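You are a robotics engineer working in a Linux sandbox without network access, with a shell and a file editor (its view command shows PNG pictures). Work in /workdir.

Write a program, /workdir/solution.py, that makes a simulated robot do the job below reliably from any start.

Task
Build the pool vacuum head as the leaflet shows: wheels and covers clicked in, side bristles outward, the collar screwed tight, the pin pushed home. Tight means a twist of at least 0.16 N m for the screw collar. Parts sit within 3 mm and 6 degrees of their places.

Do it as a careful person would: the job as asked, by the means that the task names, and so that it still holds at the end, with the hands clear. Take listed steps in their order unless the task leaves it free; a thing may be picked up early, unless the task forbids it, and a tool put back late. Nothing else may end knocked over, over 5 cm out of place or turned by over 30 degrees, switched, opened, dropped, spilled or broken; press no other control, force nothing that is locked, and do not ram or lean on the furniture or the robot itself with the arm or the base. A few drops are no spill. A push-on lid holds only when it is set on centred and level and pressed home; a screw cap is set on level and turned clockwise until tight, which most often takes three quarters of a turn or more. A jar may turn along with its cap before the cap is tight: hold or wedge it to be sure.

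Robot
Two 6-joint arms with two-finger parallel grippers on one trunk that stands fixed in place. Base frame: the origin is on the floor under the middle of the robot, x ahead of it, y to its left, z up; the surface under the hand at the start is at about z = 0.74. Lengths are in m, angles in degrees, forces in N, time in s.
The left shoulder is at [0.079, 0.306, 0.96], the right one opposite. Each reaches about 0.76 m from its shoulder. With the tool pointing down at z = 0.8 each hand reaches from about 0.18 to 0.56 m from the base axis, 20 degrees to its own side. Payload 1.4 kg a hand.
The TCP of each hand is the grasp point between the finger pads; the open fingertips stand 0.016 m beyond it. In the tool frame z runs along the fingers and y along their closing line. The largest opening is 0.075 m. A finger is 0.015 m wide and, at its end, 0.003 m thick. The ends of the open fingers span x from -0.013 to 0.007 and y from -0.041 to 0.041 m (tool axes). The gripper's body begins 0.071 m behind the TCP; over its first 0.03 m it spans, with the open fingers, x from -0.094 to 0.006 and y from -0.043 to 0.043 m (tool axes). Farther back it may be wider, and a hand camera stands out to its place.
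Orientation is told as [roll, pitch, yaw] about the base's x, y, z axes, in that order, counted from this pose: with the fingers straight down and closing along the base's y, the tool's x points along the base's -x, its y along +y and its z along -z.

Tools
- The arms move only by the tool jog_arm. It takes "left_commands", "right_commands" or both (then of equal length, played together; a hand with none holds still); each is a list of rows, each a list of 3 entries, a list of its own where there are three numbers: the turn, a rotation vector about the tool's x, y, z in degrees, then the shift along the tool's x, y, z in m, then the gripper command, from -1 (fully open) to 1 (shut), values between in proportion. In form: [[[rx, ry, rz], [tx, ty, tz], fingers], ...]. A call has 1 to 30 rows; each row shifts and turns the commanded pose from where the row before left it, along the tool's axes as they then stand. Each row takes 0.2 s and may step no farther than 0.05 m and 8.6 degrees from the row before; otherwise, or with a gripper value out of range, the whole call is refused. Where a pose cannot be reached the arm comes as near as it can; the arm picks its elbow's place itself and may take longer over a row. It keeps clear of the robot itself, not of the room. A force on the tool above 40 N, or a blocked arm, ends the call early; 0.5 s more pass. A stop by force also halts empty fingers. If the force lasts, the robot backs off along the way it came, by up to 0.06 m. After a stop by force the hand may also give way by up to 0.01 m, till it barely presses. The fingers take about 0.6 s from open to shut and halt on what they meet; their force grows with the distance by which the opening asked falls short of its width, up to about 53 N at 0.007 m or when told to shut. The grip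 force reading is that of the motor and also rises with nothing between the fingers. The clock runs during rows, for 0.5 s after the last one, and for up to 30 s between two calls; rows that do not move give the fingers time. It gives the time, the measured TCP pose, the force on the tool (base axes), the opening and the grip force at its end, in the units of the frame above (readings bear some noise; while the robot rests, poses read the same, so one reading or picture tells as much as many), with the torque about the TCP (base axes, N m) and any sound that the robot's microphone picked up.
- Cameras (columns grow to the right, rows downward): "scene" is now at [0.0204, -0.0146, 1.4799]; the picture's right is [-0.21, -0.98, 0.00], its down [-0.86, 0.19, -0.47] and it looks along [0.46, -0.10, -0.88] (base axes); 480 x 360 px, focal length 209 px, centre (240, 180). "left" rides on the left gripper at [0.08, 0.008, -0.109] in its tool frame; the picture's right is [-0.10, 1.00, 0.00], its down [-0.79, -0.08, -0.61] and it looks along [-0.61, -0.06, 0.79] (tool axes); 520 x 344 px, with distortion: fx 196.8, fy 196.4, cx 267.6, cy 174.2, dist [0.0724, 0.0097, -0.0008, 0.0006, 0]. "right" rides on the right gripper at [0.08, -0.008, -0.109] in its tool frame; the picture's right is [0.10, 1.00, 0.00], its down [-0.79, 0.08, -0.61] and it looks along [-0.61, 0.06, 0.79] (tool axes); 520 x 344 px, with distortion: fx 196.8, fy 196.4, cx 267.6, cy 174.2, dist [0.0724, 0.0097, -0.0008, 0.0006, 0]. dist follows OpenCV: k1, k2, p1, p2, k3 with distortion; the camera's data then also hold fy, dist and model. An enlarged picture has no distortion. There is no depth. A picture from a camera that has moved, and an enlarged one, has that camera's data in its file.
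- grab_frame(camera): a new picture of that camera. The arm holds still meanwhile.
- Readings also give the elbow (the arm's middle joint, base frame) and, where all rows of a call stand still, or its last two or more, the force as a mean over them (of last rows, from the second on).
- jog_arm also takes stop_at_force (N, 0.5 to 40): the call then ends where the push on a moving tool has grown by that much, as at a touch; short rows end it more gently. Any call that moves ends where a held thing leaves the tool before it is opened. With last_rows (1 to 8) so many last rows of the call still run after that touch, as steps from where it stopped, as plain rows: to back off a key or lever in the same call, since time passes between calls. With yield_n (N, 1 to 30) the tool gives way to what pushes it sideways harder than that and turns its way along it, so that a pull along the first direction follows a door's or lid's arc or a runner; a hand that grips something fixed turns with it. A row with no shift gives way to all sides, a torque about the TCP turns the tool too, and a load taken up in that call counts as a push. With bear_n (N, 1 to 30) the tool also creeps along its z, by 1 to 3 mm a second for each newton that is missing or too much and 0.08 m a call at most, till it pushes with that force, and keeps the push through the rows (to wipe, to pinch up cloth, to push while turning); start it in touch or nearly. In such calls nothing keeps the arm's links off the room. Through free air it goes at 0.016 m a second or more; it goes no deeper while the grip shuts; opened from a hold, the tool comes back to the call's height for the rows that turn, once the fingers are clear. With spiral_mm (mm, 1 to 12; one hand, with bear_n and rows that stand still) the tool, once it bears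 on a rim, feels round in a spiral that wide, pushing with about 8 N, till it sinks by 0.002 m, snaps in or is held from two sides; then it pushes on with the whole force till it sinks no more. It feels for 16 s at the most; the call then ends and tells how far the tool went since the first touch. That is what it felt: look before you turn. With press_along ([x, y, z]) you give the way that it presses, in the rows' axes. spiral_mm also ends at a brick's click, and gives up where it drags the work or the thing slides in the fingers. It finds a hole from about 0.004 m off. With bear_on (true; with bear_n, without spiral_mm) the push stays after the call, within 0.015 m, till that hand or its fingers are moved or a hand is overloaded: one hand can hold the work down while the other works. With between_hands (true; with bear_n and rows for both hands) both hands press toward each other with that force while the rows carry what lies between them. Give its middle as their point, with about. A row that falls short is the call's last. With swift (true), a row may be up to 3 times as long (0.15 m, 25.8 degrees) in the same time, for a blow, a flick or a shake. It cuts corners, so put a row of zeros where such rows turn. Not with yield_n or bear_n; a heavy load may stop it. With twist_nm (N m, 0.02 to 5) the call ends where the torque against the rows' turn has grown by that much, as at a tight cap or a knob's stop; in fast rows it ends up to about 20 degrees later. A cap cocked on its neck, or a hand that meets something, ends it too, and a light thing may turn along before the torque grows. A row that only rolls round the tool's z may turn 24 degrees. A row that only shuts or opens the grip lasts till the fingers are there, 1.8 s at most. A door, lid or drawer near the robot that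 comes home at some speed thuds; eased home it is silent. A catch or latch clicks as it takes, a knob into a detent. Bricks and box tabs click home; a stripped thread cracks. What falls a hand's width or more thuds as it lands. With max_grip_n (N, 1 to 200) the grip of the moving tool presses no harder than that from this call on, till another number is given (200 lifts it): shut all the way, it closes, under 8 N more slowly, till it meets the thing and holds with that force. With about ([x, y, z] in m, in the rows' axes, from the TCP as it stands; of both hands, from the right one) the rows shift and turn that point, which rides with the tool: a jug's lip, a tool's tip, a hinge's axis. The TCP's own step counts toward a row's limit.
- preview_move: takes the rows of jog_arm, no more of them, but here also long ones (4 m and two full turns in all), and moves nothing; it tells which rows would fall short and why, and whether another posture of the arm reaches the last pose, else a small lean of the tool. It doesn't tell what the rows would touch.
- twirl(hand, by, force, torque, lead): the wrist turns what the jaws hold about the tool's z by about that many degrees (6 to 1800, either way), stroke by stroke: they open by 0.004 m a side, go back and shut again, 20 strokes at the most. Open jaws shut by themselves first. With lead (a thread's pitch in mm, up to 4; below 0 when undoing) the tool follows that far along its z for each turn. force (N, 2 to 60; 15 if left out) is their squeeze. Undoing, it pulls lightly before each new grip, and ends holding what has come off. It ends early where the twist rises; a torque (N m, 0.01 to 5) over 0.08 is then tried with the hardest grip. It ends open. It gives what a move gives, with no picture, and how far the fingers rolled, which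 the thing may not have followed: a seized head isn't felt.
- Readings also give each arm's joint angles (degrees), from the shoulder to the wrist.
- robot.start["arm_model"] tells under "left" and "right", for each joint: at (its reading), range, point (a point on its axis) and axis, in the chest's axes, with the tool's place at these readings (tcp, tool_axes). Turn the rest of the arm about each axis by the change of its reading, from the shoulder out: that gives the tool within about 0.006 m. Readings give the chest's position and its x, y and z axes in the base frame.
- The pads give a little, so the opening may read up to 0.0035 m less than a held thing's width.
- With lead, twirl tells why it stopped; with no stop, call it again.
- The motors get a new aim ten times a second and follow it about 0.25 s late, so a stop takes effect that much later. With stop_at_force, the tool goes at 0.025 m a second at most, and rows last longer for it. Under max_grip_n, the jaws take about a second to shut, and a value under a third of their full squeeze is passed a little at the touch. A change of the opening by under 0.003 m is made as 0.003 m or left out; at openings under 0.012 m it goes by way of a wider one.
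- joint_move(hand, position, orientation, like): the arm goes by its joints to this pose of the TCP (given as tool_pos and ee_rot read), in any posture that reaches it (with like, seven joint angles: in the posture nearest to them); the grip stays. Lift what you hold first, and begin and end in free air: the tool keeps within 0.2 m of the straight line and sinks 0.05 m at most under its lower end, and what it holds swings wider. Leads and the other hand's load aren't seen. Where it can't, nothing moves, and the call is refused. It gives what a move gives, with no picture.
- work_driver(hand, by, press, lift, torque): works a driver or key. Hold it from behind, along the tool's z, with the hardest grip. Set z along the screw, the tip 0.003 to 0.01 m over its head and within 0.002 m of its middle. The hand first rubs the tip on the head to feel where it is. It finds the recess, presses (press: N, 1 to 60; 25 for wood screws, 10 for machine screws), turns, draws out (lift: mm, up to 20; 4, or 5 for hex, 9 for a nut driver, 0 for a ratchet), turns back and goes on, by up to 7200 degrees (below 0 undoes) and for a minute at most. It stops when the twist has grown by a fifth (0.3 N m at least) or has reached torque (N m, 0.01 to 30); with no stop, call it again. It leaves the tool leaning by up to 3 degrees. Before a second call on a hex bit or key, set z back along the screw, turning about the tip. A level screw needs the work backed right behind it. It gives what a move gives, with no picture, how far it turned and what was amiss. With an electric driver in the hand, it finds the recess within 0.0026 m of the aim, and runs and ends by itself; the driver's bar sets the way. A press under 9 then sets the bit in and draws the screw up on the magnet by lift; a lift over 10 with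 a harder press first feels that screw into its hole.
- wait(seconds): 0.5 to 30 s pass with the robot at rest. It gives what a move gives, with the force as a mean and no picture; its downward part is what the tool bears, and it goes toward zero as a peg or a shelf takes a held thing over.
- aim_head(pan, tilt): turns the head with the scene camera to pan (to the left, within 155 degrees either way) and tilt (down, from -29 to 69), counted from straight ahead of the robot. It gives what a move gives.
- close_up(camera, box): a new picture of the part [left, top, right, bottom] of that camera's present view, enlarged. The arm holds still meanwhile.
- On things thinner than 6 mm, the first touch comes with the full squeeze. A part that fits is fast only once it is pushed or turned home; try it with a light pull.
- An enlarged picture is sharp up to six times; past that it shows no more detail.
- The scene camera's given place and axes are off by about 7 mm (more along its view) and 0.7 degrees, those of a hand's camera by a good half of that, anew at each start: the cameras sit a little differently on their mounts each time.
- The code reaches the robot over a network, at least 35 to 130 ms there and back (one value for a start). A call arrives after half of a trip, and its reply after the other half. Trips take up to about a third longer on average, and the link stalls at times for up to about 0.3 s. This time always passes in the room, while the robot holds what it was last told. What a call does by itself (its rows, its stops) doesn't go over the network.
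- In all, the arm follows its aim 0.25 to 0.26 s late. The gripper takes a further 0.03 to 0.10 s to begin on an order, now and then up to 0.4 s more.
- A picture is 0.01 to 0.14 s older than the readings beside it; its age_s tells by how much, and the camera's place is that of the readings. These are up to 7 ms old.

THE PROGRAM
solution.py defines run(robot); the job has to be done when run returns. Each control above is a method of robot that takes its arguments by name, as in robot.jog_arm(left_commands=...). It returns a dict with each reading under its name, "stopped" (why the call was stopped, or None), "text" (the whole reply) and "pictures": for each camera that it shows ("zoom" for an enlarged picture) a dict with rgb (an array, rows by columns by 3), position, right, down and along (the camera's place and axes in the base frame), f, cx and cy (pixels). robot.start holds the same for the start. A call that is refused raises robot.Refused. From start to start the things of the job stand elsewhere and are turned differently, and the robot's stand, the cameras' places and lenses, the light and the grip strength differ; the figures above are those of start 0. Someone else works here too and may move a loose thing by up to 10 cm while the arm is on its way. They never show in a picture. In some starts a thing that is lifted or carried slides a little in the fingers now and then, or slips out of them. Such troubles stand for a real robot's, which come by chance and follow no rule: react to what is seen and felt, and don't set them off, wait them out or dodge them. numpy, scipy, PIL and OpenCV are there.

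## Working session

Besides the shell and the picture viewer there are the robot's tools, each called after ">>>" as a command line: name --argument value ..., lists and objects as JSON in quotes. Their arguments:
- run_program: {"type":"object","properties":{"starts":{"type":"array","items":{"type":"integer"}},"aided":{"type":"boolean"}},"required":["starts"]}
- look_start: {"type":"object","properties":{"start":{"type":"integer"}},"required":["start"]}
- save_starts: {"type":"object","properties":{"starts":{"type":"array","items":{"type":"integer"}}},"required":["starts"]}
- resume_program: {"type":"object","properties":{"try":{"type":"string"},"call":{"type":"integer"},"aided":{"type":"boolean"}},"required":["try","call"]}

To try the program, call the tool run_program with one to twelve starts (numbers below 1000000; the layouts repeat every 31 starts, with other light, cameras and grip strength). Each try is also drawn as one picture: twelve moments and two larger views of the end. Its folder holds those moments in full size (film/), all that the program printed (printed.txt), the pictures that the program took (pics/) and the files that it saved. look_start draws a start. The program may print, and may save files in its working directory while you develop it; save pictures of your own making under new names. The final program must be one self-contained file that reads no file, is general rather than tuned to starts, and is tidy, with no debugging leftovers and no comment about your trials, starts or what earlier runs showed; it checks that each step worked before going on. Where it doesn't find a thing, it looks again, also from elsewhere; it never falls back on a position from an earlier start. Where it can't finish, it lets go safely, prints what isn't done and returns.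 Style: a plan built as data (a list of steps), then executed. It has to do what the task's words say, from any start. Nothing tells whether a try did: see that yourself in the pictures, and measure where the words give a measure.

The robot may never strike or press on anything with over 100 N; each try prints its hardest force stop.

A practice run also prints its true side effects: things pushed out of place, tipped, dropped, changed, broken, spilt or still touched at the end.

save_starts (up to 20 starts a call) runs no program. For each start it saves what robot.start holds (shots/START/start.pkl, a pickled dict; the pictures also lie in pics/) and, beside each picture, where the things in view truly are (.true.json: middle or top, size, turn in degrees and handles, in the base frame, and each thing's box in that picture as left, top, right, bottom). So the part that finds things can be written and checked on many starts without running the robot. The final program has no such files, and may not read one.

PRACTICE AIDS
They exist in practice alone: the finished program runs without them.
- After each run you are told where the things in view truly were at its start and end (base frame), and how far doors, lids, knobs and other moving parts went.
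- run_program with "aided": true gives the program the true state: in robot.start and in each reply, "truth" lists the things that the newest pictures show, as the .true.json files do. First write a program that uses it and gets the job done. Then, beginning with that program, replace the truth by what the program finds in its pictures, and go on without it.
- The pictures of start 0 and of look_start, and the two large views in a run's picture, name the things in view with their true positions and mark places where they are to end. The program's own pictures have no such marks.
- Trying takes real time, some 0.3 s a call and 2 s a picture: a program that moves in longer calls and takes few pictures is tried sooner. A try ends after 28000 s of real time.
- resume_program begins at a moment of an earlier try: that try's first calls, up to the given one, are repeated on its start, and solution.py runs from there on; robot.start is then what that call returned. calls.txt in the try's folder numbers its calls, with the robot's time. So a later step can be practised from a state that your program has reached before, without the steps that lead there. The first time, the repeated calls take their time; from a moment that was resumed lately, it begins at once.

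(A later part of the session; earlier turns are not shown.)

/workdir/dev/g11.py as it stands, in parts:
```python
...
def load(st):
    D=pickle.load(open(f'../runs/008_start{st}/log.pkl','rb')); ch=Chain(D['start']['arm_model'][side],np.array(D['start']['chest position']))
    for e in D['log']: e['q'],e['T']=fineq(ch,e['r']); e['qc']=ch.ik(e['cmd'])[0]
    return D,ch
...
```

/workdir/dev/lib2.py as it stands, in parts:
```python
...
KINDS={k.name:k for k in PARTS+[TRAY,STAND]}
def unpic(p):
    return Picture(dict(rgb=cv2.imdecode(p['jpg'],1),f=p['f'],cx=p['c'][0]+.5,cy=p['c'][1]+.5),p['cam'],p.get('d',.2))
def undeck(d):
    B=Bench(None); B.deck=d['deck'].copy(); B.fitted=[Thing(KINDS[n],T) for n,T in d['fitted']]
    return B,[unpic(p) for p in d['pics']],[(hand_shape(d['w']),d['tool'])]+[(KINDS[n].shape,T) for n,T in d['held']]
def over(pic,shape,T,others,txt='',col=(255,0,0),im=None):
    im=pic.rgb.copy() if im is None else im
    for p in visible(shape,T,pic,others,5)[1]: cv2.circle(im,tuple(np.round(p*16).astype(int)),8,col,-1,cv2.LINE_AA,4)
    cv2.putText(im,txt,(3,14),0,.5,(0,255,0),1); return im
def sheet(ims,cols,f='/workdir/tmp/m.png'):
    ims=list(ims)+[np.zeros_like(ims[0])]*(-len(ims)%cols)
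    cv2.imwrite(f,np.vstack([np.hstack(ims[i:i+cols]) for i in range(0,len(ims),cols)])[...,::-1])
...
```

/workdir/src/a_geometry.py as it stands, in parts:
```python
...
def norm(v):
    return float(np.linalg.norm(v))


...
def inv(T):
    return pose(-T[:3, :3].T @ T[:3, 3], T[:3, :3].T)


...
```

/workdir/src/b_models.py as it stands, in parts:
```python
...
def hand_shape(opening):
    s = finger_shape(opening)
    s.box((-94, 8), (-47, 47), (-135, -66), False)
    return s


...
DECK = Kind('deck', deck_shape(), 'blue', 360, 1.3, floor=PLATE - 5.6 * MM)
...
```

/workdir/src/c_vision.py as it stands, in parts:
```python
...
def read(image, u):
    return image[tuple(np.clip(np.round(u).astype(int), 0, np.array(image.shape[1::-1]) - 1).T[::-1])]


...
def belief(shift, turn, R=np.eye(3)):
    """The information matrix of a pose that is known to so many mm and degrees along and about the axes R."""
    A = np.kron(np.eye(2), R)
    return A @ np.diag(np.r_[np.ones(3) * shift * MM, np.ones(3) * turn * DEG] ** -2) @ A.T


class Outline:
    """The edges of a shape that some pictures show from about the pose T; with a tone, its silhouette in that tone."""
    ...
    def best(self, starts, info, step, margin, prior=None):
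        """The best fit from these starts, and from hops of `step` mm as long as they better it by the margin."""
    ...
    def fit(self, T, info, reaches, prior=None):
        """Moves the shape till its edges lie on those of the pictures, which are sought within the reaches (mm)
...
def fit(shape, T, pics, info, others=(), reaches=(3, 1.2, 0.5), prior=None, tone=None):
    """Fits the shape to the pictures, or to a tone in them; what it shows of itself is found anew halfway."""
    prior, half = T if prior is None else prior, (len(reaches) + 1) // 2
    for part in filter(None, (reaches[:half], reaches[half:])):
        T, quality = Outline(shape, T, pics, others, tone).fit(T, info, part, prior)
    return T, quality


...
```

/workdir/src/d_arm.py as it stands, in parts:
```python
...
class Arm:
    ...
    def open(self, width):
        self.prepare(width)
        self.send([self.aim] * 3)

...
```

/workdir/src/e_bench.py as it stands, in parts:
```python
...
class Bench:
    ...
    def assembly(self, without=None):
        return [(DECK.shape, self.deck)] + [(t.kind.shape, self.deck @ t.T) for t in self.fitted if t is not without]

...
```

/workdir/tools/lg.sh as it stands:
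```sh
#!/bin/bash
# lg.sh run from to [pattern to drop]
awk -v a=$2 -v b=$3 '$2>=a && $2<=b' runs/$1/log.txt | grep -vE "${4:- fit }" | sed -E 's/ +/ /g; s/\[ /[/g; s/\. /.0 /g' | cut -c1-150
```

```bash
cd /workdir; tools/lg.sh 014_start34 640 760 "ZZZ" | head -60; tools/lg.sh 014_start34 1000 1080 "ZZZ" | head -40
```

```text
 380 640 fit 139 held wheel 0.61 [409.1 185.9 763.9]
 380 640 standing [-1.4 -0.3 3.6] [0.1 0.5 -0.1]
 383 642 fit 141 held wheel 0.63 [409.8 186.2 761.8]
 383 642 standing [-1.2 -0.1 1.7] [0.3 0.1 -0.1]
 384 644 press 10 [-3.0 1.2 13.4]
 385 644 HEARD snap
 385 646 press 20 [0.9 -0.9 24.7]
 390 651 fit 143 seated wheel 0.54 [410.5 186.9 760.8]
 390 651 SEATED wheel 0.54 0.57 [-0.1 0.2 0.8 0.2 -0.0 -0.3] [-1.5 0.3 2.8] snap
 390 651 STATE 04
 390 651 choose [0.2 0.9 3.6 inf] False
 394 656 fit 144 inspect weight [1.77, 0.43] [277.2 408.3 747.7]
 394 656 take weight left 0.2 at [277.2 408.3 747.7] w 0.0296 q [-23.8 26.2 128.4 29.1 91.6 23.6]
 396 659 fit 145 inspect weight [1.72, 0.44] [277.4 409.7 745.8]
 398 661 fit 146 inspect weight [1.79, 0.57] [276.7 409.0 748.6]
 398 661 trim [0.0 4.1 0.0 2.7 0.4 0.3]
 400 665 trim [0.0 0.2 0.0 0.7 0.7 0.4]
 401 667 grip 29.4 29.6 53.9
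 403 669 fit 147 held weight 0.58 [281.3 410.7 774.6]
 403 669 held 0.58 [-1.3 -0.1 0.7 -0.2 -0.3 -0.4] w 29.4
 403 669 place True [339.2 -25.3 780.7] q [50.9 57.2 65.2 59.6 87.7 -37.3]
 405 676 KEYS {'stopped in row 16 (left hand)': 'the held thing left the tool; the commanded pose is now the measured one'}
 405 676 STOPPED stopped in row 16 (left hand): the held thing left the tool; the commanded pose is now the measured one | time: 675.8 left_tool_pos: 
 406 677 TROUBLE Halted('stopped in row 16 (left hand): the held thing left the tool; the commanded pose is now the measured one')
 424 707 sweep [0.5 -0.1 0.7] []
 424 707 choose [3.6 0.9 inf 0.2] False
 430 723 fit 148 inspect weight [1.79, 0.43] [331.5 265.9 749.2]
 430 723 take weight left 0.2 at [331.5 265.9 749.2] w 0.0296 q [14.0 32.8 116.3 35.6 91.4 -24.4]
 432 726 fit 149 inspect weight [1.88, 0.52] [331.0 266.2 749.8]
 434 728 fit 150 inspect weight [1.72, 0.49] [331.6 266.6 748.6]
 434 728 trim [0.0 1.3 0.0 1.7 1.5 0.0 ]
 436 732 trim [0.0 2.4 0.0 1.0 0.9 0.0 ]
 438 735 trim [0.0 0.6 0.0 1.2 1.3 0.1]
 439 737 grip 29.4 29.6 53.3
 441 739 fit 151 held weight 0.6 [333.4 264.9 774.1]
 441 739 held 0.60 [-1.2 -0.1 -0.1 0.4 1.9 0.3] w 29.4
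 441 739 place True [338.9 -26.3 780.1] q [51.8 57.8 64.5 59.9 90.0 -36.3]
 445 747 fit 153 held weight 0.62 [339.6 -24.3 825.7]
 448 750 fit 155 held weight 0.54 [342.4 -27.2 780.8]
 448 750 standing [3.9 -4.0 16.4] [-1.2 -0.9 0.1]
 448 750 align [0.1 0.6 0.1]
 451 753 fit 157 held weight 0.67 [338.8 -22.1 765.8]
 451 753 standing [-0.1 0.7 1.2] [0.8 0.5 -0.0 ]
 454 756 fit 159 held weight 0.65 [339.2 -21.9 765.7]
 454 756 standing [-0.0 0.8 1.5] [0.4 0.1 0.0 ]
 455 758 press 6 [-2.2 0.5 6.7]
 626 1002 trim [0.0 3.0 0.0 2.2 0.3 0.2]
 628 1006 trim [0.0 2.6 0.0 2.7 0.2 0.1]
 630 1009 trim [0.0 2.3 0.0 0.5 0.6 0.0 ]
 632 1013 trim [0.0 1.9 0.0 0.2 0.4 0.1]
 635 1018 grip 29.2 29.6 54.0
 637 1020 fit 218 held weight 0.52 [570.5 419.8 774.9]
 637 1020 held 0.52 [-0.8 -0.1 0.7 0.1 -0.7 0.1] w 29.2
 637 1020 place True [410.5 133.8 784.4] q [24.2 39.7 97.1 39.2 72.6 -62.8]
 638 1024 STOPPED stopped in row 16 (left hand): the held thing left the tool; the commanded pose is now the measured one | time: 1024.4 left_tool_pos
 639 1025 TROUBLE Halted('stopped in row 16 (left hand): the held thing left the tool; the commanded pose is now the measured one')
 653 1037 choose [9.1] True
 658 1054 fit 219 inspect weight [2.04, 0.54] [473.6 206.7 748.1]
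 658 1054 take weight left 8.8 at [473.6 206.7 748.1] w 0.0536 q [14.4 51.3 80.6 41.6 91.1 2.8]
 660 1057 fit 220 inspect weight [1.87, 0.47] [474.3 207.2 748.4]
 662 1059 fit 221 inspect weight [1.88, 0.53] [474.3 206.8 748.2]
 662 1059 trim [0.0 1.3 0.0 0.7 1.5 0.2]
 663 1061 grip 53.6 53.6 53.3
 665 1064 fit 222 held weight 0.53 [476.3 205.5 773.5]
 665 1064 held 0.53 [-1.3 0.0 0.7 0.5 2.7 0.4] w 53.6
 665 1064 place False [239.9 191.8 764.4] q [33.2 15.3 144.0 17.7 80.8 -54.4]
 669 1075 fit 223 held weight 0.43 [238.7 189.8 764.7]
 669 1075 held 0.43 [0.4 0.0 0.5 -0.2 -3.2 -0.1] w 53.6
```

```bash
cd /workdir; python - <<'E'
import json,glob,numpy as np
for s in range(20):
    T={}
    for f in glob.glob(f'shots/{s}/pics/*.true.json'):
        for t in json.load(open(f))['things']:
            T[(t['name'],tuple(t['centre']))]=t
    dk=[t for t in T.values() if 'deck' in t['name']]
    out=[]
    for t in T.values():
        c=np.array(t['centre']); r=min(np.hypot(c[0]-.06,c[1]-.3),np.hypot(c[0]-.06,c[1]+.3))
        if r>.58 or r<.2: out.append('%s %.2f %.2f r%.2f y%d'%(t['name'].split()[-1],c[0],c[1],r,t['yaw']))
    print(s,len(T),dk[0]['centre'][:2] if dk else None,out)
E
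```

```text
0 16 [0.346, -0.141] []
1 16 [0.381, -0.106] []
2 16 [0.346, -0.071] []
3 16 [0.381, 0.035] ['weight 0.59 0.58 r0.60 y31']
4 16 [0.452, -0.035] ['brush 0.68 -0.35 r0.62 y-11', 'ring 0.61 0.10 r0.58 y-108', 'swivel 0.63 0.01 r0.64 y-58', 'wheel 0.67 0.28 r0.61 y51']
5 16 [0.416, 0.071] ['weight 0.71 0.47 r0.68 y-168', 'brush 0.62 -0.15 r0.58 y94']
6 16 [0.381, 0.106] ['weight 0.25 0.32 r0.19 y143']
7 16 [0.416, 0.0] ['weight 0.65 0.26 r0.59 y-147']
8 16 [0.416, 0.0] ['weight 0.71 0.33 r0.65 y0', 'swivel 0.58 0.02 r0.59 y-61']
9 16 [0.381, 0.035] ['weight 0.64 0.46 r0.60 y-1']
10 16 [0.416, -0.141] ['ring 0.57 -0.02 r0.58 y-90', 'wheel 0.66 0.19 r0.61 y112', 'wheel 0.64 0.12 r0.60 y-137']
11 16 [0.381, 0.035] ['weight 0.23 0.34 r0.18 y77']
12 16 [0.381, -0.106] ['weight 0.25 0.29 r0.19 y-131']
13 16 [0.346, 0.0] ['wheel 0.22 0.42 r0.20 y139']
14 16 [0.381, -0.106] []
15 16 [0.381, -0.177] ['swivel 0.62 0.11 r0.59 y-130', 'pin 0.63 -0.46 r0.59 y-172']
16 16 [0.381, 0.106] ['pin 0.69 -0.23 r0.63 y131', 'wheel 0.60 0.58 r0.61 y154']
17 16 [0.381, -0.035] ['swivel 0.58 -0.04 r0.58 y-69', 'cover 0.65 -0.33 r0.59 y-1']
18 16 [0.381, 0.035] ['weight 0.25 0.35 r0.20 y-132']
19 16 [0.452, -0.106] ['ring 0.60 0.03 r0.61 y-93', 'swivel 0.66 -0.09 r0.63 y-61', 'wheel 0.70 0.21 r0.65 y162']
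```

```bash
cd /workdir; grep -n "brush" runs/014_start34/log.txt | grep -v " fit " | head -8 | cut -c1-150; awk '$1>=1007' runs/014_start34/log.txt | grep -vE " fit |align|trim" | sed -E 's/ +/ /g; s/\[ /[/g' | cut -c1-120 | head -120
```

```text
3:  15    15 missing ['brush']
650:1011  1498 take brush right 4.8 at [ 414.9 -457.1  753.5] w 0.057 q [-20.4  45.2  91.8  42.9  90.6 -64.2]
663:1036  1551 take brush left 2.6 at [236.4  -3.8 751.7] w 0.057 q [ 61.7  44.6  93.6  45.4  91.2 -27.2]
776:1174  1701 take brush left 2.6 at [234.7 190.  752.2] w 0.057 q [ 41.1  20.6 136.6  27.   91.4 -45.2]
881:1285  1804 TROUBLE Trouble('the brush does not go in')
887:1300  1833 take brush left 0.8 at [237.6 192.2 752.3] w 0.057 q [ 40.3  20.6 136.5  27.1  91.1 -47. ]
962:1389  1922 SEATED brush 0.53 0.53 [ 0.1  0.1  1.3 -1.2  0.2 -0. ] [0.2 0.3 1.7] 
966:1396  1941 TROUBLE Trouble('the brush is out of reach')
1007 1490 SEATED cover 0.83 0.83 [0.1 0.2 -0.1 -0.7 -0.1 0. ] [0.1 0.3 -0.3] snap
1007 1490 STATE 12
1007 1490 choose [13.2 4.8] True
1011 1498 take brush right 4.8 at [414.9 -457.1 753.5] w 0.057 q [-20.4 45.2 91.8 42.9 90.6 -64.2]
1018 1508 grip 56.599999999999994 57.0 54.2
1020 1510 held 0.53 [-0.2 -0. -0.2 0. 0.1 -0.1] w 56.6
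1020 1510 place False [240. -2.5 766.4] q [60.2 36.5 107.3 35. 88.2 -29. ]
1024 1522 held 0.48 [0. 0. -0.3 0. 1.6 -0.2] w 56.6
1028 1529 choose [13.2 0.8] True
1036 1551 take brush left 2.6 at [236.4 -3.8 751.7] w 0.057 q [61.7 44.6 93.6 45.4 91.2 -27.2]
1045 1566 grip 56.599999999999994 57.0 53.3
1047 1568 held 0.40 [-0.2 0.1 0.1 0.2 -1. 0.4] w 56.6
1047 1568 place True [373.1 217.9 782.3] q [23.2 34.1 108.8 40.9 91.3 -65.6]
1052 1577 held 0.45 [-0.3 -0.5 -0.2 1.1 -1.5 0.7] w 56.6
1055 1580 standing [4.7 -2.4 26. ] [-0.7 -0.4 0.3]
1058 1582 standing [0.9 -1.2 20.1] [-0.4 0.3 0.3]
1058 1582 BLOCKED 2.9 [0.1 1.6 0. ]
1061 1584 standing [4.5 -2.4 25.9] [-0.9 -0.3 0.3]
1065 1588 standing [5.4 -0.8 26.6] [-0.3 0.3 0.1]
1068 1591 standing [1.6 0.8 20.2] [0.1 0.5 0.2]
1068 1591 BLOCKED 3.0 [0. 0.6 0. ]
1071 1593 standing [5.7 -0.9 27.7] [-0.3 -0.2 0. ]
1075 1597 standing [6.1 -1.6 27.7] [-0.6 0.2 0. ]
1078 1599 standing [1.6 0.3 20.1] [0. 0.9 0.2]
1078 1599 BLOCKED 2.9 [0.1 2.7 0. ]
1081 1602 standing [4.1 -0.9 25.3] [-0.1 -0. 0. ]
1085 1606 standing [5.8 1.3 25.8] [0.2 -0. -0. ]
1089 1609 standing [6. 0.5 25.9] [0.5 0.6 -0.1]
1092 1612 standing [2.3 2.1 19.8] [0.8 0.9 0.1]
1092 1612 BLOCKED 2.6 [1.2 1.3 0. ]
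1095 1614 standing [6.9 0.1 28. ] [0.2 -0.2 0. ]
1099 1618 standing [7.1 -1.7 27.8] [-1. 0.7 -0.2]
1102 1620 standing [2.3 0.5 19.8] [-0.2 1. 0. ]
1102 1620 BLOCKED 2.6 [-1. 1.5 0. ]
1105 1622 standing [6.4 -1.1 27. ] [-0.3 0.4 -0.1]
1109 1626 standing [4.3 -1.4 26.6] [-0.5 0.9 -0.1]
1112 1629 standing [-0.3 -1.2 16.5] [-0.1 1.9 -0.2]
1112 1629 BLOCKED -0.7 [-0.2 -2.2 0. ]
1115 1631 standing [4.8 -3.3 26.9] [-0.8 0.8 -0.1]
1119 1635 standing [6.6 -4.8 27. ] [-1.4 0. -0.1]
1123 1639 standing [5.8 -4.1 27. ] [-1.1 1.4 -0.5]
1126 1642 standing [1.3 -2.3 19.1] [-0.2 2. -0.2]
1126 1642 BLOCKED 1.9 [0.2 3.2 0. ]
1129 1644 standing [5. -3.7 25.8] [-1.1 0.8 -0.1]
1133 1648 standing [5.8 0.5 26.9] [0.4 -0.1 0. ]
1136 1650 standing [1.7 2.6 19.8] [1.1 0.6 0.5]
1136 1650 BLOCKED 2.6 [1.1 0.2 0. ]
1139 1653 standing [7.4 0.3 28.1] [0.6 -0.4 0.2]
1143 1657 standing [7.1 -2.5 27.6] [-0.1 0.1 0.4]
1146 1659 standing [1.4 -0.1 19.4] [0.9 0.7 -0.4]
1146 1659 BLOCKED 2.2 [-1. 2.3 0. ]
1149 1661 standing [4.8 -1.3 25. ] [0.4 0.3 -0.8]
1153 1665 standing [3.3 -0.7 25. ] [0.7 0.3 0.4]
1157 1669 standing [4. 0.6 25.6] [1.1 -0. 0.4]
1158 1671 KEYS {'stops so far': '1, the hardest at 40 N', 'stopped in row 4 (left hand)': 'the force on the tool passed 
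1158 1671 STOPPED stopped in row 4 (left hand): the force on the tool passed its limit at 40 N (the readings are from af
1159 1672 TROUBLE Halted('stopped in row 4 (left hand): the force on the tool passed its limit at 40 N (the readings are
1160 1674 place False [239.9 186.3 766.1] q [42.2 21.8 135.7 26.6 93.8 -44.8]
1164 1684 held 0.41 [0.8 0.1 -1.7 -0.1 -6.6 -0.6] w 56.6
1168 1691 choose [13.2 0.8] True
1174 1701 take brush left 2.6 at [234.7 190. 752.2] w 0.057 q [41.1 20.6 136.6 27. 91.4 -45.2]
1179 1708 grip 56.599999999999994 57.0 54.5
1181 1710 held 0.41 [-0.5 0. -0.1 0.4 -0.7 0.6] w 56.6
1181 1710 place True [373.3 220. 782.3] q [22.9 33.6 109.6 40.1 91.4 -65.3]
1186 1720 held 0.46 [-0.3 -0.1 -1. -0.2 -8.8 -0.2] w 56.6
1189 1722 standing [6.2 -2.8 27.2] [-0.9 -2.5 0.3]
1193 1726 standing [6. -2.5 27.3] [-0.8 -1.8 0.2]
1196 1729 standing [3.3 -0.9 22.5] [0. -1.1 0.3]
1196 1729 BLOCKED 5.3 [0.1 1.4 0. ]
1199 1731 standing [3.9 -0.8 23.5] [-0.3 -1.2 0. ]
1202 1733 standing [3.2 -0.6 22.4] [-0.4 -1.5 0.2]
1202 1733 BLOCKED 5.2 [0. 0.3 0. ]
1205 1735 standing [4.7 -1.2 24.4] [-0.4 -2.1 0.5]
1209 1739 standing [4.5 -3.2 24.1] [-1.1 -2.3 0.1]
1213 1744 standing [4.5 -2. 24.5] [-1. -2.4 0.2]
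1216 1746 standing [3.4 -1. 22.1] [-0.3 -1.4 -0. ]
1216 1746 BLOCKED 4.9 [0.4 2.5 0. ]
1219 1748 standing [3.3 -1.2 22.8] [-0.6 -1.8 0.1]
1223 1752 standing [4.4 0.4 23.4] [0. -1.8 -0. ]
1226 1754 standing [3.9 0.4 22.1] [0.3 -1.3 -0.2]
1226 1754 BLOCKED 4.9 [1.3 1.2 0. ]
1229 1757 standing [5.6 -0.5 25.6] [0.2 -1.9 -0.2]
1232 1759 standing [4.1 0.2 21.8] [0.7 -1. -0.3]
1232 1759 BLOCKED 4.6 [-0.9 1.5 0. ]
1235 1761 standing [4.9 -0.2 23.4] [0.2 -1.4 -0.2]
1239 1765 deck 0.44 [0. 0.8 2.6 -0.9 0.2 0. ]
1239 1765 standing [3.3 -1.4 23.5] [1. -1.1 -0.2]
1242 1768 standing [2.7 -1.2 21.9] [1.8 -0.1 -0.6]
1242 1768 BLOCKED 4.7 [-0.2 -0.9 0. ]
1245 1770 deck 0.41 [-0.4 -0.6 -3. 1. 0.1 -0.1]
1245 1770 standing [3.2 -1.2 22.9] [0.6 0.5 -0.7]
1249 1774 standing [3.7 -2. 23. ] [0.5 0.2 -0.4]
1252 1776 standing [3.5 -1.7 21.9] [1.1 0.9 -0.2]
1252 1776 BLOCKED 4.7 [0.7 3.5 0. ]
1255 1778 standing [3.3 -1.8 23. ] [1.6 0. -0. ]
1258 1781 standing [4.9 1.6 24.3] [1.9 -0.9 -0.1]
1261 1783 standing [4.6 1.7 23.5] [3.3 -0.8 -0.2]
1261 1783 BLOCKED 6.3 [1.1 -0.1 0. ]
1264 1785 held 0.46 [-0.6 0.2 1.2 -0.1 0.6 -0.1] w 56.6
1264 1785 standing [7.1 0.7 26.1] [2.8 -1.4 -0.2]
1267 1787 held 0.42 [0.5 -0.1 -1. -0. -0.7 0.1] w 56.6
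1267 1787 standing [5.3 -1.5 26. ] [1.1 -1.1 -0.1]
1271 1791 standing [5.5 -2.1 25.9] [1.1 -1.2 -0.1]
1274 1794 standing [3.4 -1.3 21.5] [2.5 -0.5 -0.1]
1274 1794 BLOCKED 4.3 [-0.7 2.5 0. ]
1277 1796 deck 0.43 [-0. -0.2 -3. 1.1 -0.1 0.1]
1277 1796 standing [5.1 -1.7 24.8] [1. -1.1 -0.1]
1281 1800 standing [4.9 -0.4 25.3] [1.8 -0.8 -0.1]
1284 1802 standing [3.1 -0. 21.5] [2.2 -0.3 -0.2]
1284 1802 BLOCKED 4.3 [0.3 1.3 0. ]
1285 1804 TROUBLE Trouble('the brush does not go in')
1286 1807 place False [240.3 184.3 764.6] q [44.8 28.4 127.9 35.6 97.2 -44.4]
1290 1816 held 0.45 [-0.5 0.2 1. 0.4 0.9 0.2] w 56.6
1294 1823 choose [13.2 0.8] True
1300 1833 take brush left 0.8 at [237.6 192.2 752.3] w 0.057 q [40.3 20.6 136.5 27.1 91.1 -47. ]
1305 1840 grip 56.800000000000004 57.0 54.2
1307 1842 held 0.41 [0.1 0. -0.3 0.5 -0.1 0.4] w 56.8
1307 1842 place True [372.1 222.2 781.8] q [22.4 33.6 109.8 40.1 91. -64.9]
1312 1851 held 0.34 [1.1 0. -1.7 -0.5 -1. -0.4] w 56.8
1315 1854 standing [5.5 -0.3 25.6] [0.5 -1.3 -0. ]
```

```bash
cd /workdir; awk '$1>=1312' runs/014_start34/log.txt | grep -E "standing|press|WIGG|SEATED|TROUBLE" | sed -E 's/ +/ /g; s/\[ /[/g' | cut -c1-100 | awk '{printf "%s | ", substr($0, index($0,$3))}' | sed 's/standing //g' | fold -w 3000; echo; echo; awk '$1>=838' runs/014_start49/log.txt | grep -E "standing|press|WIGG|SEATED|TROUBLE|place" | sed -E 's/ +/ /g; s/\[ /[/g' | cut -c1-100 | awk '{printf "%s | ", substr($0, index($0,$3))}' | sed 's/standing //g' | cut -c1-2600; ls runs/014_start34/ov | tail -12
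```

```text
[5.5 -0.3 25.6] [0.5 -1.3 -0. ] | [5.3 -1.5 25.5] [0.2 -0.7 -0.1] | [3.5 -1.1 21.6] [0.3 0.5 -0.4] | [4.9 -2. 24. ] [0.3 0.2 -0.7] | [5.4 0.4 24.9] [0.8 -0.1 -0. ] | [3.3 1.5 21.4] [1.3 1.3 -0. ] | [5.8 0.6 25.8] [1.2 0.6 -0.6] | [4.8 -0.7 25.7] [1. 1.1 -0.1] | [2.8 0.5 21.7] [1.7 2.3 -0.4] | [4.9 -0.2 26.2] [1.2 1.4 -0. ] | [5.5 0.3 26.1] [1.2 0.7 0.4] | [3. 1.3 21.1] [1.7 2.3 0.3] | [5.8 0.3 26.4] [0.9 1.1 0.3] | [3. 1.1 20.4] [1.5 2.9 -0.1] | [5.6 0.4 25.8] [1.6 2. 0.1] | [5.6 -0.3 25.8] [0.9 1.9 0.4] | [3.2 0.6 26. ] [1.1 1.6 0.9] | [4.3 -0. 25.8] [0.9 2.4 -0.9] | [3.3 -0.5 25.6] [0.3 1.9 0.3] | [-0.3 -0.7 12.8] [-0.7 3.2 0.1] | [0.2 -0.4 2.5] [-0.6 0.3 -0.6] | press 10 [2. 0.4 13.9] | press 18 [1.1 -1.1 21.9] | SEATED brush 0.53 0.53 [0.1 0.1 1.3 -1.2 0.2 -0. ] [0.2 0.3 1.7]  | TROUBLE Trouble('the brush is out of reach') | TROUBLE Trouble('the brush is out of reach') | TROUBLE Trouble('the brush is out of reach') | TROUBLE Trouble('the brush is out of reach') | TROUBLE Trouble('the brush is out of reach') | 

SEATED cover 0.82 0.82 [0.1 0.1 0.6 -0.3 0.5 0.5] [0. 0.1 0.6] snap | place False [239.9 -134.6 766.1] q [47.5 23. 131.8 26.1 86.9 -46. ] | place True [381.5 203.4 782.8] q [19.9 27.5 117.4 30.9 81.1 -77.7] | [4.4 -3.2 25.6] [-5.5 -1.6 -0.3] | [5.1 -2.3 26.1] [-5.4 -1.9 0. ] | [2.6 -1.5 21.9] [-6. -1. 0.2] | [4.3 -1.8 24.6] [-5.6 -1.3 0.3] | [4.8 -0.5 25. ] [-5.3 -2. 0.5] | [4.7 -1.8 23.9] [-9.9 -1.9 0.1] | [4.5 0.7 24.2] [-9.4 -2.2 0.1] | [3.2 1.1 21.6] [-9.2 -1.4 0.3] | [7. 0.1 28.9] [-9.5 -2.3 0.1] | [7.2 -1.2 28.3] [-9.7 -2. 0.1] | [5.5 -0.7 28.6] [-9.8 -1.7 0. ] | [7.4 -1.5 28.6] [-9.8 -2.2 0.1] | [6.7 -1.1 28.8] [-9.8 -1.9 0. ] | [3.1 -0.1 21. ] [-9.5 -0.2 0.2] | [4. -0.5 23.3] [-9.7 -0.9 0.2] | [5.6 1. 24. ] [-9.2 -1.5 0.2] | [3.6 1.5 23.9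] [-9. -1. 0.2] | [2.7 1.9 21.9] [-8.2 -0.1 0.3] | [4.8 1.3 25.9] [-8.7 -0.8 0.2] | [4.6 0.7 25.9] [-8.9 -0.5 0.1] | [4.5 0.7 26.1] [-8.8 -0.3 0.1] | [8.7 -0.8 26.3] [-9.2 -1.2 0. ] | [6.6 -0.1 26.2] [-8.9 -0.1 -0.1] | [4. 0.9 21.8] [-8.5 0.5 0. ] | [6.6 0.1 26.6] [-8.7 -0.3 -0.1] | [6.5 0.2 26.9] [-8.7 -0.3 -0. ] | [3.3 1.2 27.1] [-8.5 0.5 -0. ] | [5.2 0.6 27.2] [-8.6 0.2 -0.1] | [2.2 1.6 22. ] [-8.1 0.8 -0. ] | [4.3 1. 25.2] [-8.3 0.6 -0.2] | [5.7 -1.5 25.2] [-9.2 0.4 -0.2] | [2.9 -0.7 20.4] [-8.8 1.2 -0.2] | [5.9 -1.8 24.9] [-9.2 0.5 -0.1] | [6.9 2. 26.2] [-8.2 -0.5 0.1] | [4.9 2.9 26.6] [-8.2 0.5 -0.1] | [5.6 2.7 27. ] [-8.2 -0.1 -0.1] | [5.2 3. 27.5] [-8.4 0. -0.1] | [5.6 2.7 27.4] [-8.2 -0.3 0.2] | [7.5 1.8 27.2] [-8.3 -0.7 0.2] | [6.7 2.1 27.4] [-8.1 -0.4 0.2] | [3.9 3.4 23. ] [-7.8 0.6 0.3] | [4.6 3.2 23.9] [-7.8 0.6 0.3] | [6. -1. 23.3] [-8.8 0.5 0.4] | [5.2 -1. 23.4] [-8.9 0.4 0.4] | [3.6 -1.2 20. ] [-8.7 1.7 0.3] | [6.8 -2.2 25.6] [-8.8 1. 0.3] | [3.4 1.2 26.5] [-7.9 1.6 0.3] | [3.6 1.2 26.8] [-8. 1.2 0.4] | [5.3 0.5 26.7] [-8.2 1.2 0.3] | TROUBLE Halted('stopped in row 4 (left hand): the force on the tool passed its limit at 40 | place False [252.2 185.1 765.9] q [42.8 21.8 135.5 26.8 92.4 -54.3] | place True [382.6 200. 780.4] q [27.7 35.1 108.5 39.6 96.4 -69.3] | [4.6 -4.3 25.5] [-0.8 -0.6 -0.1] | [5.3 -2.7 26.2] [0.1 -0.7 -0.2] | [3.5 -1.8 23. ] [0.3 0.1 -0.2] | [4. -1.7 23.1] [0.1 0.4 -0.2] | [4.5 -0.8 23.7] [1.4 0.2 -0.4] | [4.3 -0.4 22.8] [0.7 1. -0.4] | [4.8 -0.9 24.1] [1.2 0.8 -0.4] | [4.2 -1.9 23.5] [0. 0.8 -0.4] | [3.3 -2.2 22.6] [1.5 1.3 -0.4] | [4.1 -2.1 23.5] [0.7 1.2 -0.5] | [4.9 -0.4 24.3] [1.5 0.7 -0.6] | [4.2 -0.1 22.7] [1.9 1.4 -0.7] | [5.6 -1. 24.7] [2.7 1.4 -0.7] | [4.1 0.1 22.8] [2.2 1.5 -0.6] | [4.7 0.1 23.2] [1.9 1.5 -0.6] | [3. -1.4 22.8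] [2.7 2. 0. ] | [2.6 -1.1 21.8] [2.5 1.5
558_held_brush.jpg
559_deck_deck.jpg
560_held_brush.jpg
561_deck_deck.jpg
562_held_brush.jpg
563_deck_deck.jpg
564_held_brush.jpg
565_deck_deck.jpg
566_held_brush.jpg
567_deck_deck.jpg
568_seated_brush.jpg
569_inspect_brush.jpg
```

```bash
cd /workdir; grep -nE "fit .* held brush" runs/014_start34/log.txt | awk '$2==1216 || $2==1058 || $2==1112 || $2==1055' | cut -c1-100; cd dev; cat > l1.py <<'E'
from lib2 import *
D=pickle.load(open('../runs/014_start34/data.pkl','rb'))
F={f['n']:f for f in D['fits']}
ims=[]
for n in map(int,sys.argv[1:]):
    f=F[n]; pic=unpic(f); im=pic.rgb.copy()
    im=np.clip((im/255.)**.6*255,0,255).astype(np.uint8)
    im2=over(pic,DECK.shape,f['deck'],[(hand_shape(f['w']),f['tool']),(KINDS[f['name']].shape,f['T'])],str(n),im=im.copy())
    im2=over(pic,KINDS[f['name']].shape,f['T'],[(hand_shape(f['w']),f['tool'])],col=(0,255,0),im=im2)
    ims+=[im,im2]
sheet([cv2.resize(i,None,fx=1.5,fy=1.5) for i in ims],2)
E

```

```text
(no output)
```

```bash
cd /workdir; awk '($1==1216 || $1==1058 || $1==1055 || $1==1112) && /held brush/' runs/014_start34/log.txt | cut -c1-100; cd dev; N=$(awk '($1==1216 || $1==1055) && /held brush/ {printf "%s ", $4}' ../runs/014_start34/log.txt); OMP_NUM_THREADS=1 python l1.py $N
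```

```text
1055  1580    fit 390 held brush 0.38 [377.  219.  793.5]
1058  1582    fit 392 held brush 0.39 [374.2 221.  787.4]
1112  1629    fit 424 held brush 0.39 [373.6 221.1 783.8]
1216  1746    fit 475 held brush 0.39 [375.8 220.6 789.3]
```

View /workdir/tmp/m.png

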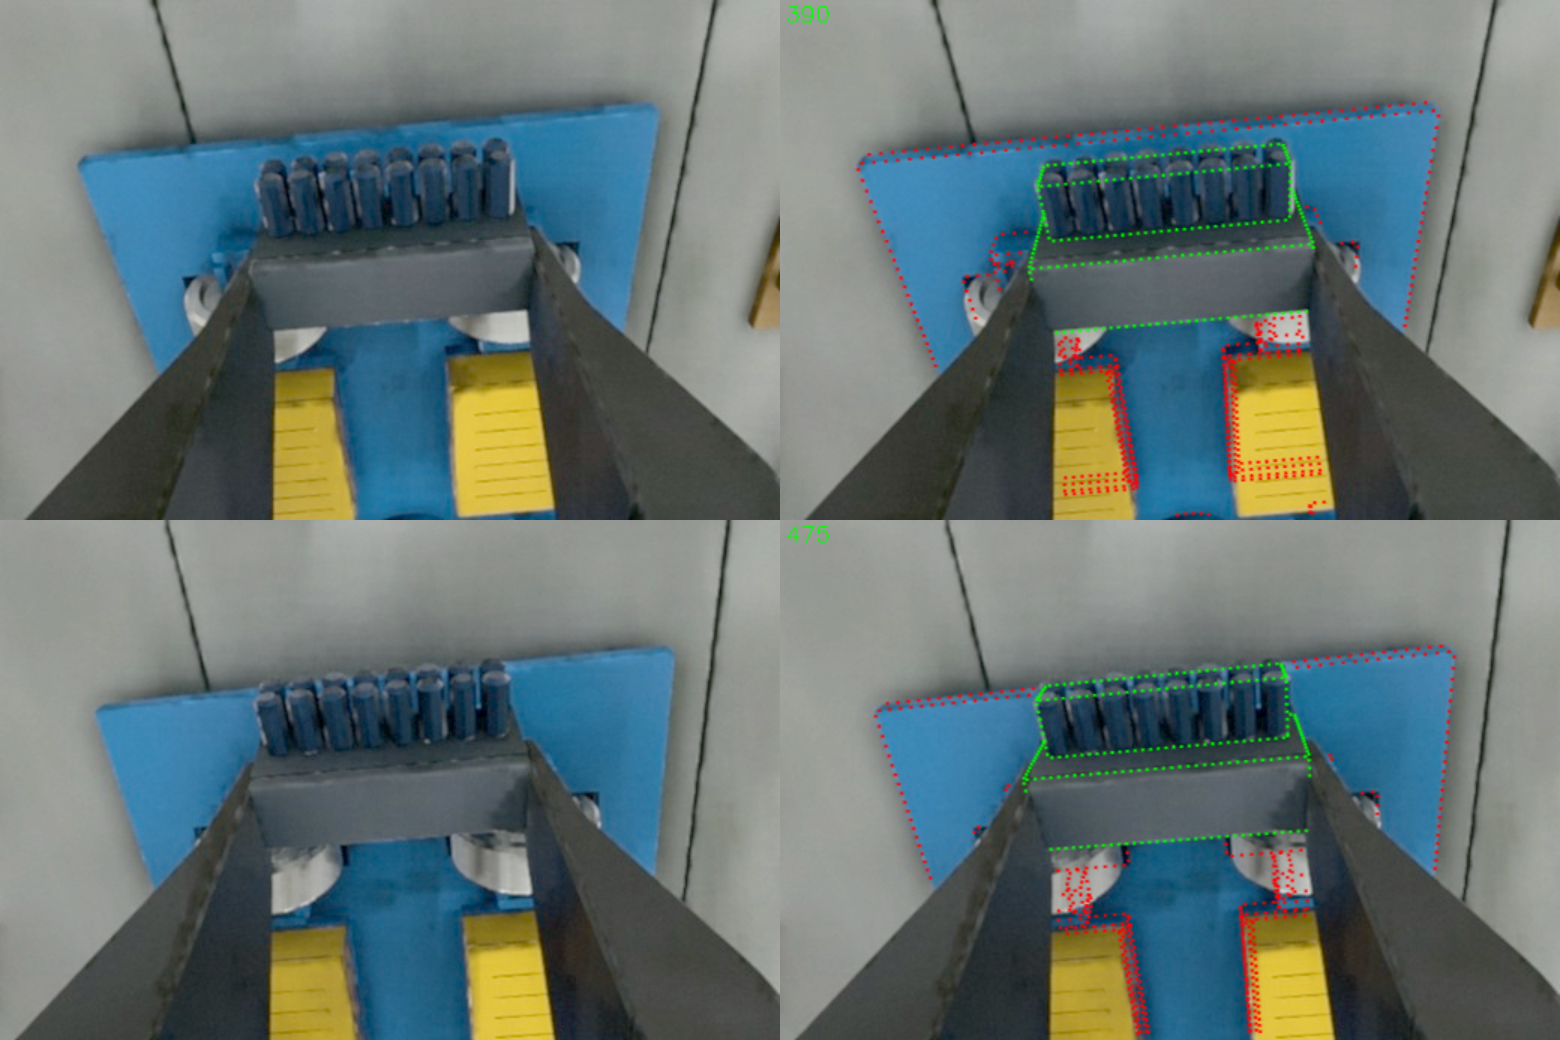

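```bash
cd /workdir/dev; cat > l2.py <<'E'
from lib2 import *
run=sys.argv[1]
D=pickle.load(open(f'../runs/{run}/data.pkl','rb'))['decks']
res={}; tt=0;n=0; T=None
for d,e in zip(D,D[1:]):
    if d['reach']>.0061 or not d['held']: T=None; continue
    B,pics,hand=undeck(d); others=hand+B.assembly()[1:]
    t=time.time()
    P=B.deck if T is None else T
    T,q=fit(DECK.shape,P,pics[1:],belief((2,2,.5),(.15,.15,1)),others,(3,1.5,.8,.6)); tt+=time.time()-t;n+=1
    H=d['held'][0][1]
    diff=(inv(T)@H-inv(e['deck'])@H)[:3,3]*1e3
    res.setdefault(d['held'][0][0],[]).append([*diff,q,norm((inv(B.deck)@H-inv(e['deck'])@H)[:3,3]*1e3)])
print('t',tt/n)
for k,v in res.items():
    v=np.array(v); print(k,len(v),'mean',v.mean(0),'sd',v.std(0),'max',abs(v).max(0),'minq',v[:,3].min())
    for r in v[abs(v[:,:3]).max(1)>1.2][:4]: print('    ',r)
E
(OMP_NUM_THREADS=1 python l2.py 014_start34 > ../tmp/o1.txt &  OMP_NUM_THREADS=1 python l2.py 014_start49 > ../tmp/o2.txt; wait); cat ../tmp/o1.txt ../tmp/o2.txt
```

```text
t 0.05578846111893654
wheel 36 mean [ 0.06  0.02 -0.08  0.47  0.58] sd [0.13 0.1  0.06 0.02 0.41] max [0.78 0.61 0.21 0.5  2.06] minq 0.39555159621933794
weight 20 mean [0.01 0.03 0.02 0.45 0.58] sd [0.03 0.07 0.03 0.03 0.26] max [0.08 0.15 0.09 0.51 0.93] minq 0.36903146475375825
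cover 54 mean [-0.05  0.   -0.01  0.53  0.62] sd [0.05 0.06 0.07 0.04 0.27] max [0.14 0.16 0.16 0.6  1.42] minq 0.4048016027427765
brush 82 mean [-0.11  0.   -0.01  0.45  0.66] sd [0.31 0.13 0.09 0.03 0.32] max [1.1  0.51 0.21 0.51 1.38] minq 0.3856355282202751
t 0.04475514446535418
wheel 30 mean [-0.    0.   -0.07  0.53  0.79] sd [0.05 0.02 0.07 0.02 0.67] max [0.11 0.04 0.22 0.57 3.79] minq 0.494252301510262
weight 21 mean [ 0.01 -0.08  0.01  0.52  0.8 ] sd [0.04 0.48 0.08 0.02 0.39] max [0.09 2.19 0.24 0.55 2.03] minq 0.4657514888691314
     [-0.05 -2.19 -0.03  0.47  2.03]
cover 49 mean [ 0.01 -0.81  0.01  0.48  0.67] sd [0.1  1.07 0.1  0.05 0.37] max [0.23 2.4  0.32 0.55 1.99] minq 0.31982153297896604
     [-0.09 -2.16  0.03  0.4   1.88]
     [-0.04 -2.34  0.32  0.45  0.63]
     [ 0.03 -2.4   0.24  0.46  0.43]
     [ 0.04 -2.29  0.11  0.47  0.92]
brush 148 mean [-0.02  0.09 -0.04  0.51  0.83] sd [0.28 0.24 0.14 0.03 0.38] max [0.74 0.83 0.48 0.62 1.85] minq 0.4268058301885393
```

```bash
cd /workdir/dev; python - <<'E'
s=open('l2.py').read()
s=s.replace("T,q=fit(DECK.shape,P,pics[1:],belief((2,2,.5),(.15,.15,1)),others,(3,1.5,.8,.6));","info=belief((3,3,.5),(.15,.15,1)); T=Outline(DECK.shape,P,pics[1:],others,gap=7).best([P],info,3,.005,P)[0]; T,q=fit(DECK.shape,T,pics[1:],info,others,(1.2,.6),P);")
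open('l2.py','w').write(s)
E
(OMP_NUM_THREADS=1 python l2.py 014_start34 > ../tmp/o1.txt &  OMP_NUM_THREADS=1 python l2.py 014_start49 > ../tmp/o2.txt; wait); cat ../tmp/o1.txt ../tmp/o2.txt; (OMP_NUM_THREADS=1 python l2.py 014_start40 > ../tmp/o1.txt &  OMP_NUM_THREADS=1 python l2.py 014_start33 > ../tmp/o2.txt; wait); cat ../tmp/o1.txt ../tmp/o2.txt
```

```text
t 0.17017937079071999
wheel 36 mean [ 0.06  0.02 -0.08  0.47  0.58] sd [0.14 0.1  0.06 0.02 0.41] max [0.79 0.6  0.21 0.5  2.06] minq 0.39574957392748383
weight 20 mean [0.01 0.03 0.02 0.45 0.58] sd [0.03 0.07 0.03 0.03 0.26] max [0.08 0.14 0.09 0.51 0.93] minq 0.36908599825739175
cover 54 mean [-0.05  0.   -0.01  0.53  0.62] sd [0.05 0.06 0.07 0.04 0.27] max [0.14 0.16 0.16 0.6  1.42] minq 0.4051924481634348
brush 82 mean [-0.1   0.01 -0.01  0.45  0.66] sd [0.31 0.13 0.08 0.03 0.32] max [1.08 0.51 0.23 0.52 1.38] minq 0.39987351829035056
t 0.1533359702556364
wheel 30 mean [-0.    0.   -0.07  0.53  0.79] sd [0.06 0.02 0.07 0.02 0.67] max [0.14 0.03 0.24 0.57 3.79] minq 0.4939353940746936
weight 21 mean [0.01 0.03 0.   0.52 0.8 ] sd [0.03 0.07 0.08 0.02 0.39] max [0.09 0.28 0.23 0.55 2.03] minq 0.4738509547328173
cover 49 mean [-0.04 -0.05  0.01  0.5   0.67] sd [0.05 0.2  0.07 0.05 0.37] max [0.23 1.3  0.33 0.55 1.99] minq 0.31204372767906297
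     [-0.12 -1.3   0.21  0.31  0.47]
brush 148 mean [-0.01  0.09 -0.04  0.51  0.83] sd [0.28 0.24 0.14 0.03 0.38] max [0.77 0.83 0.45 0.62 1.85] minq 0.4257492857615624
t 0.21105595566760535
wheel 44 mean [ 0.01  0.01 -0.    0.52  0.74] sd [0.05 0.04 0.07 0.02 0.56] max [0.18 0.13 0.16 0.55 3.15] minq 0.4569497483303639
weight 16 mean [ 0.    0.02 -0.03  0.51  1.01] sd [0.04 0.03 0.06 0.03 0.48] max [0.07 0.06 0.15 0.58 2.27] minq 0.46741790402099037
cover 27 mean [-0.01 -0.01  0.01  0.48  0.66] sd [0.05 0.05 0.07 0.04 0.42] max [0.17 0.12 0.12 0.57 1.62] minq 0.387790261257232
t 0.20766995693075246
wheel 29 mean [-0.01  0.03  0.04  0.49  0.83] sd [0.05 0.1  0.43 0.04 0.63] max [0.23 0.5  2.33 0.53 3.42] minq 0.3355093872971541
     [-0.23  0.5   2.33  0.34  3.42]
```

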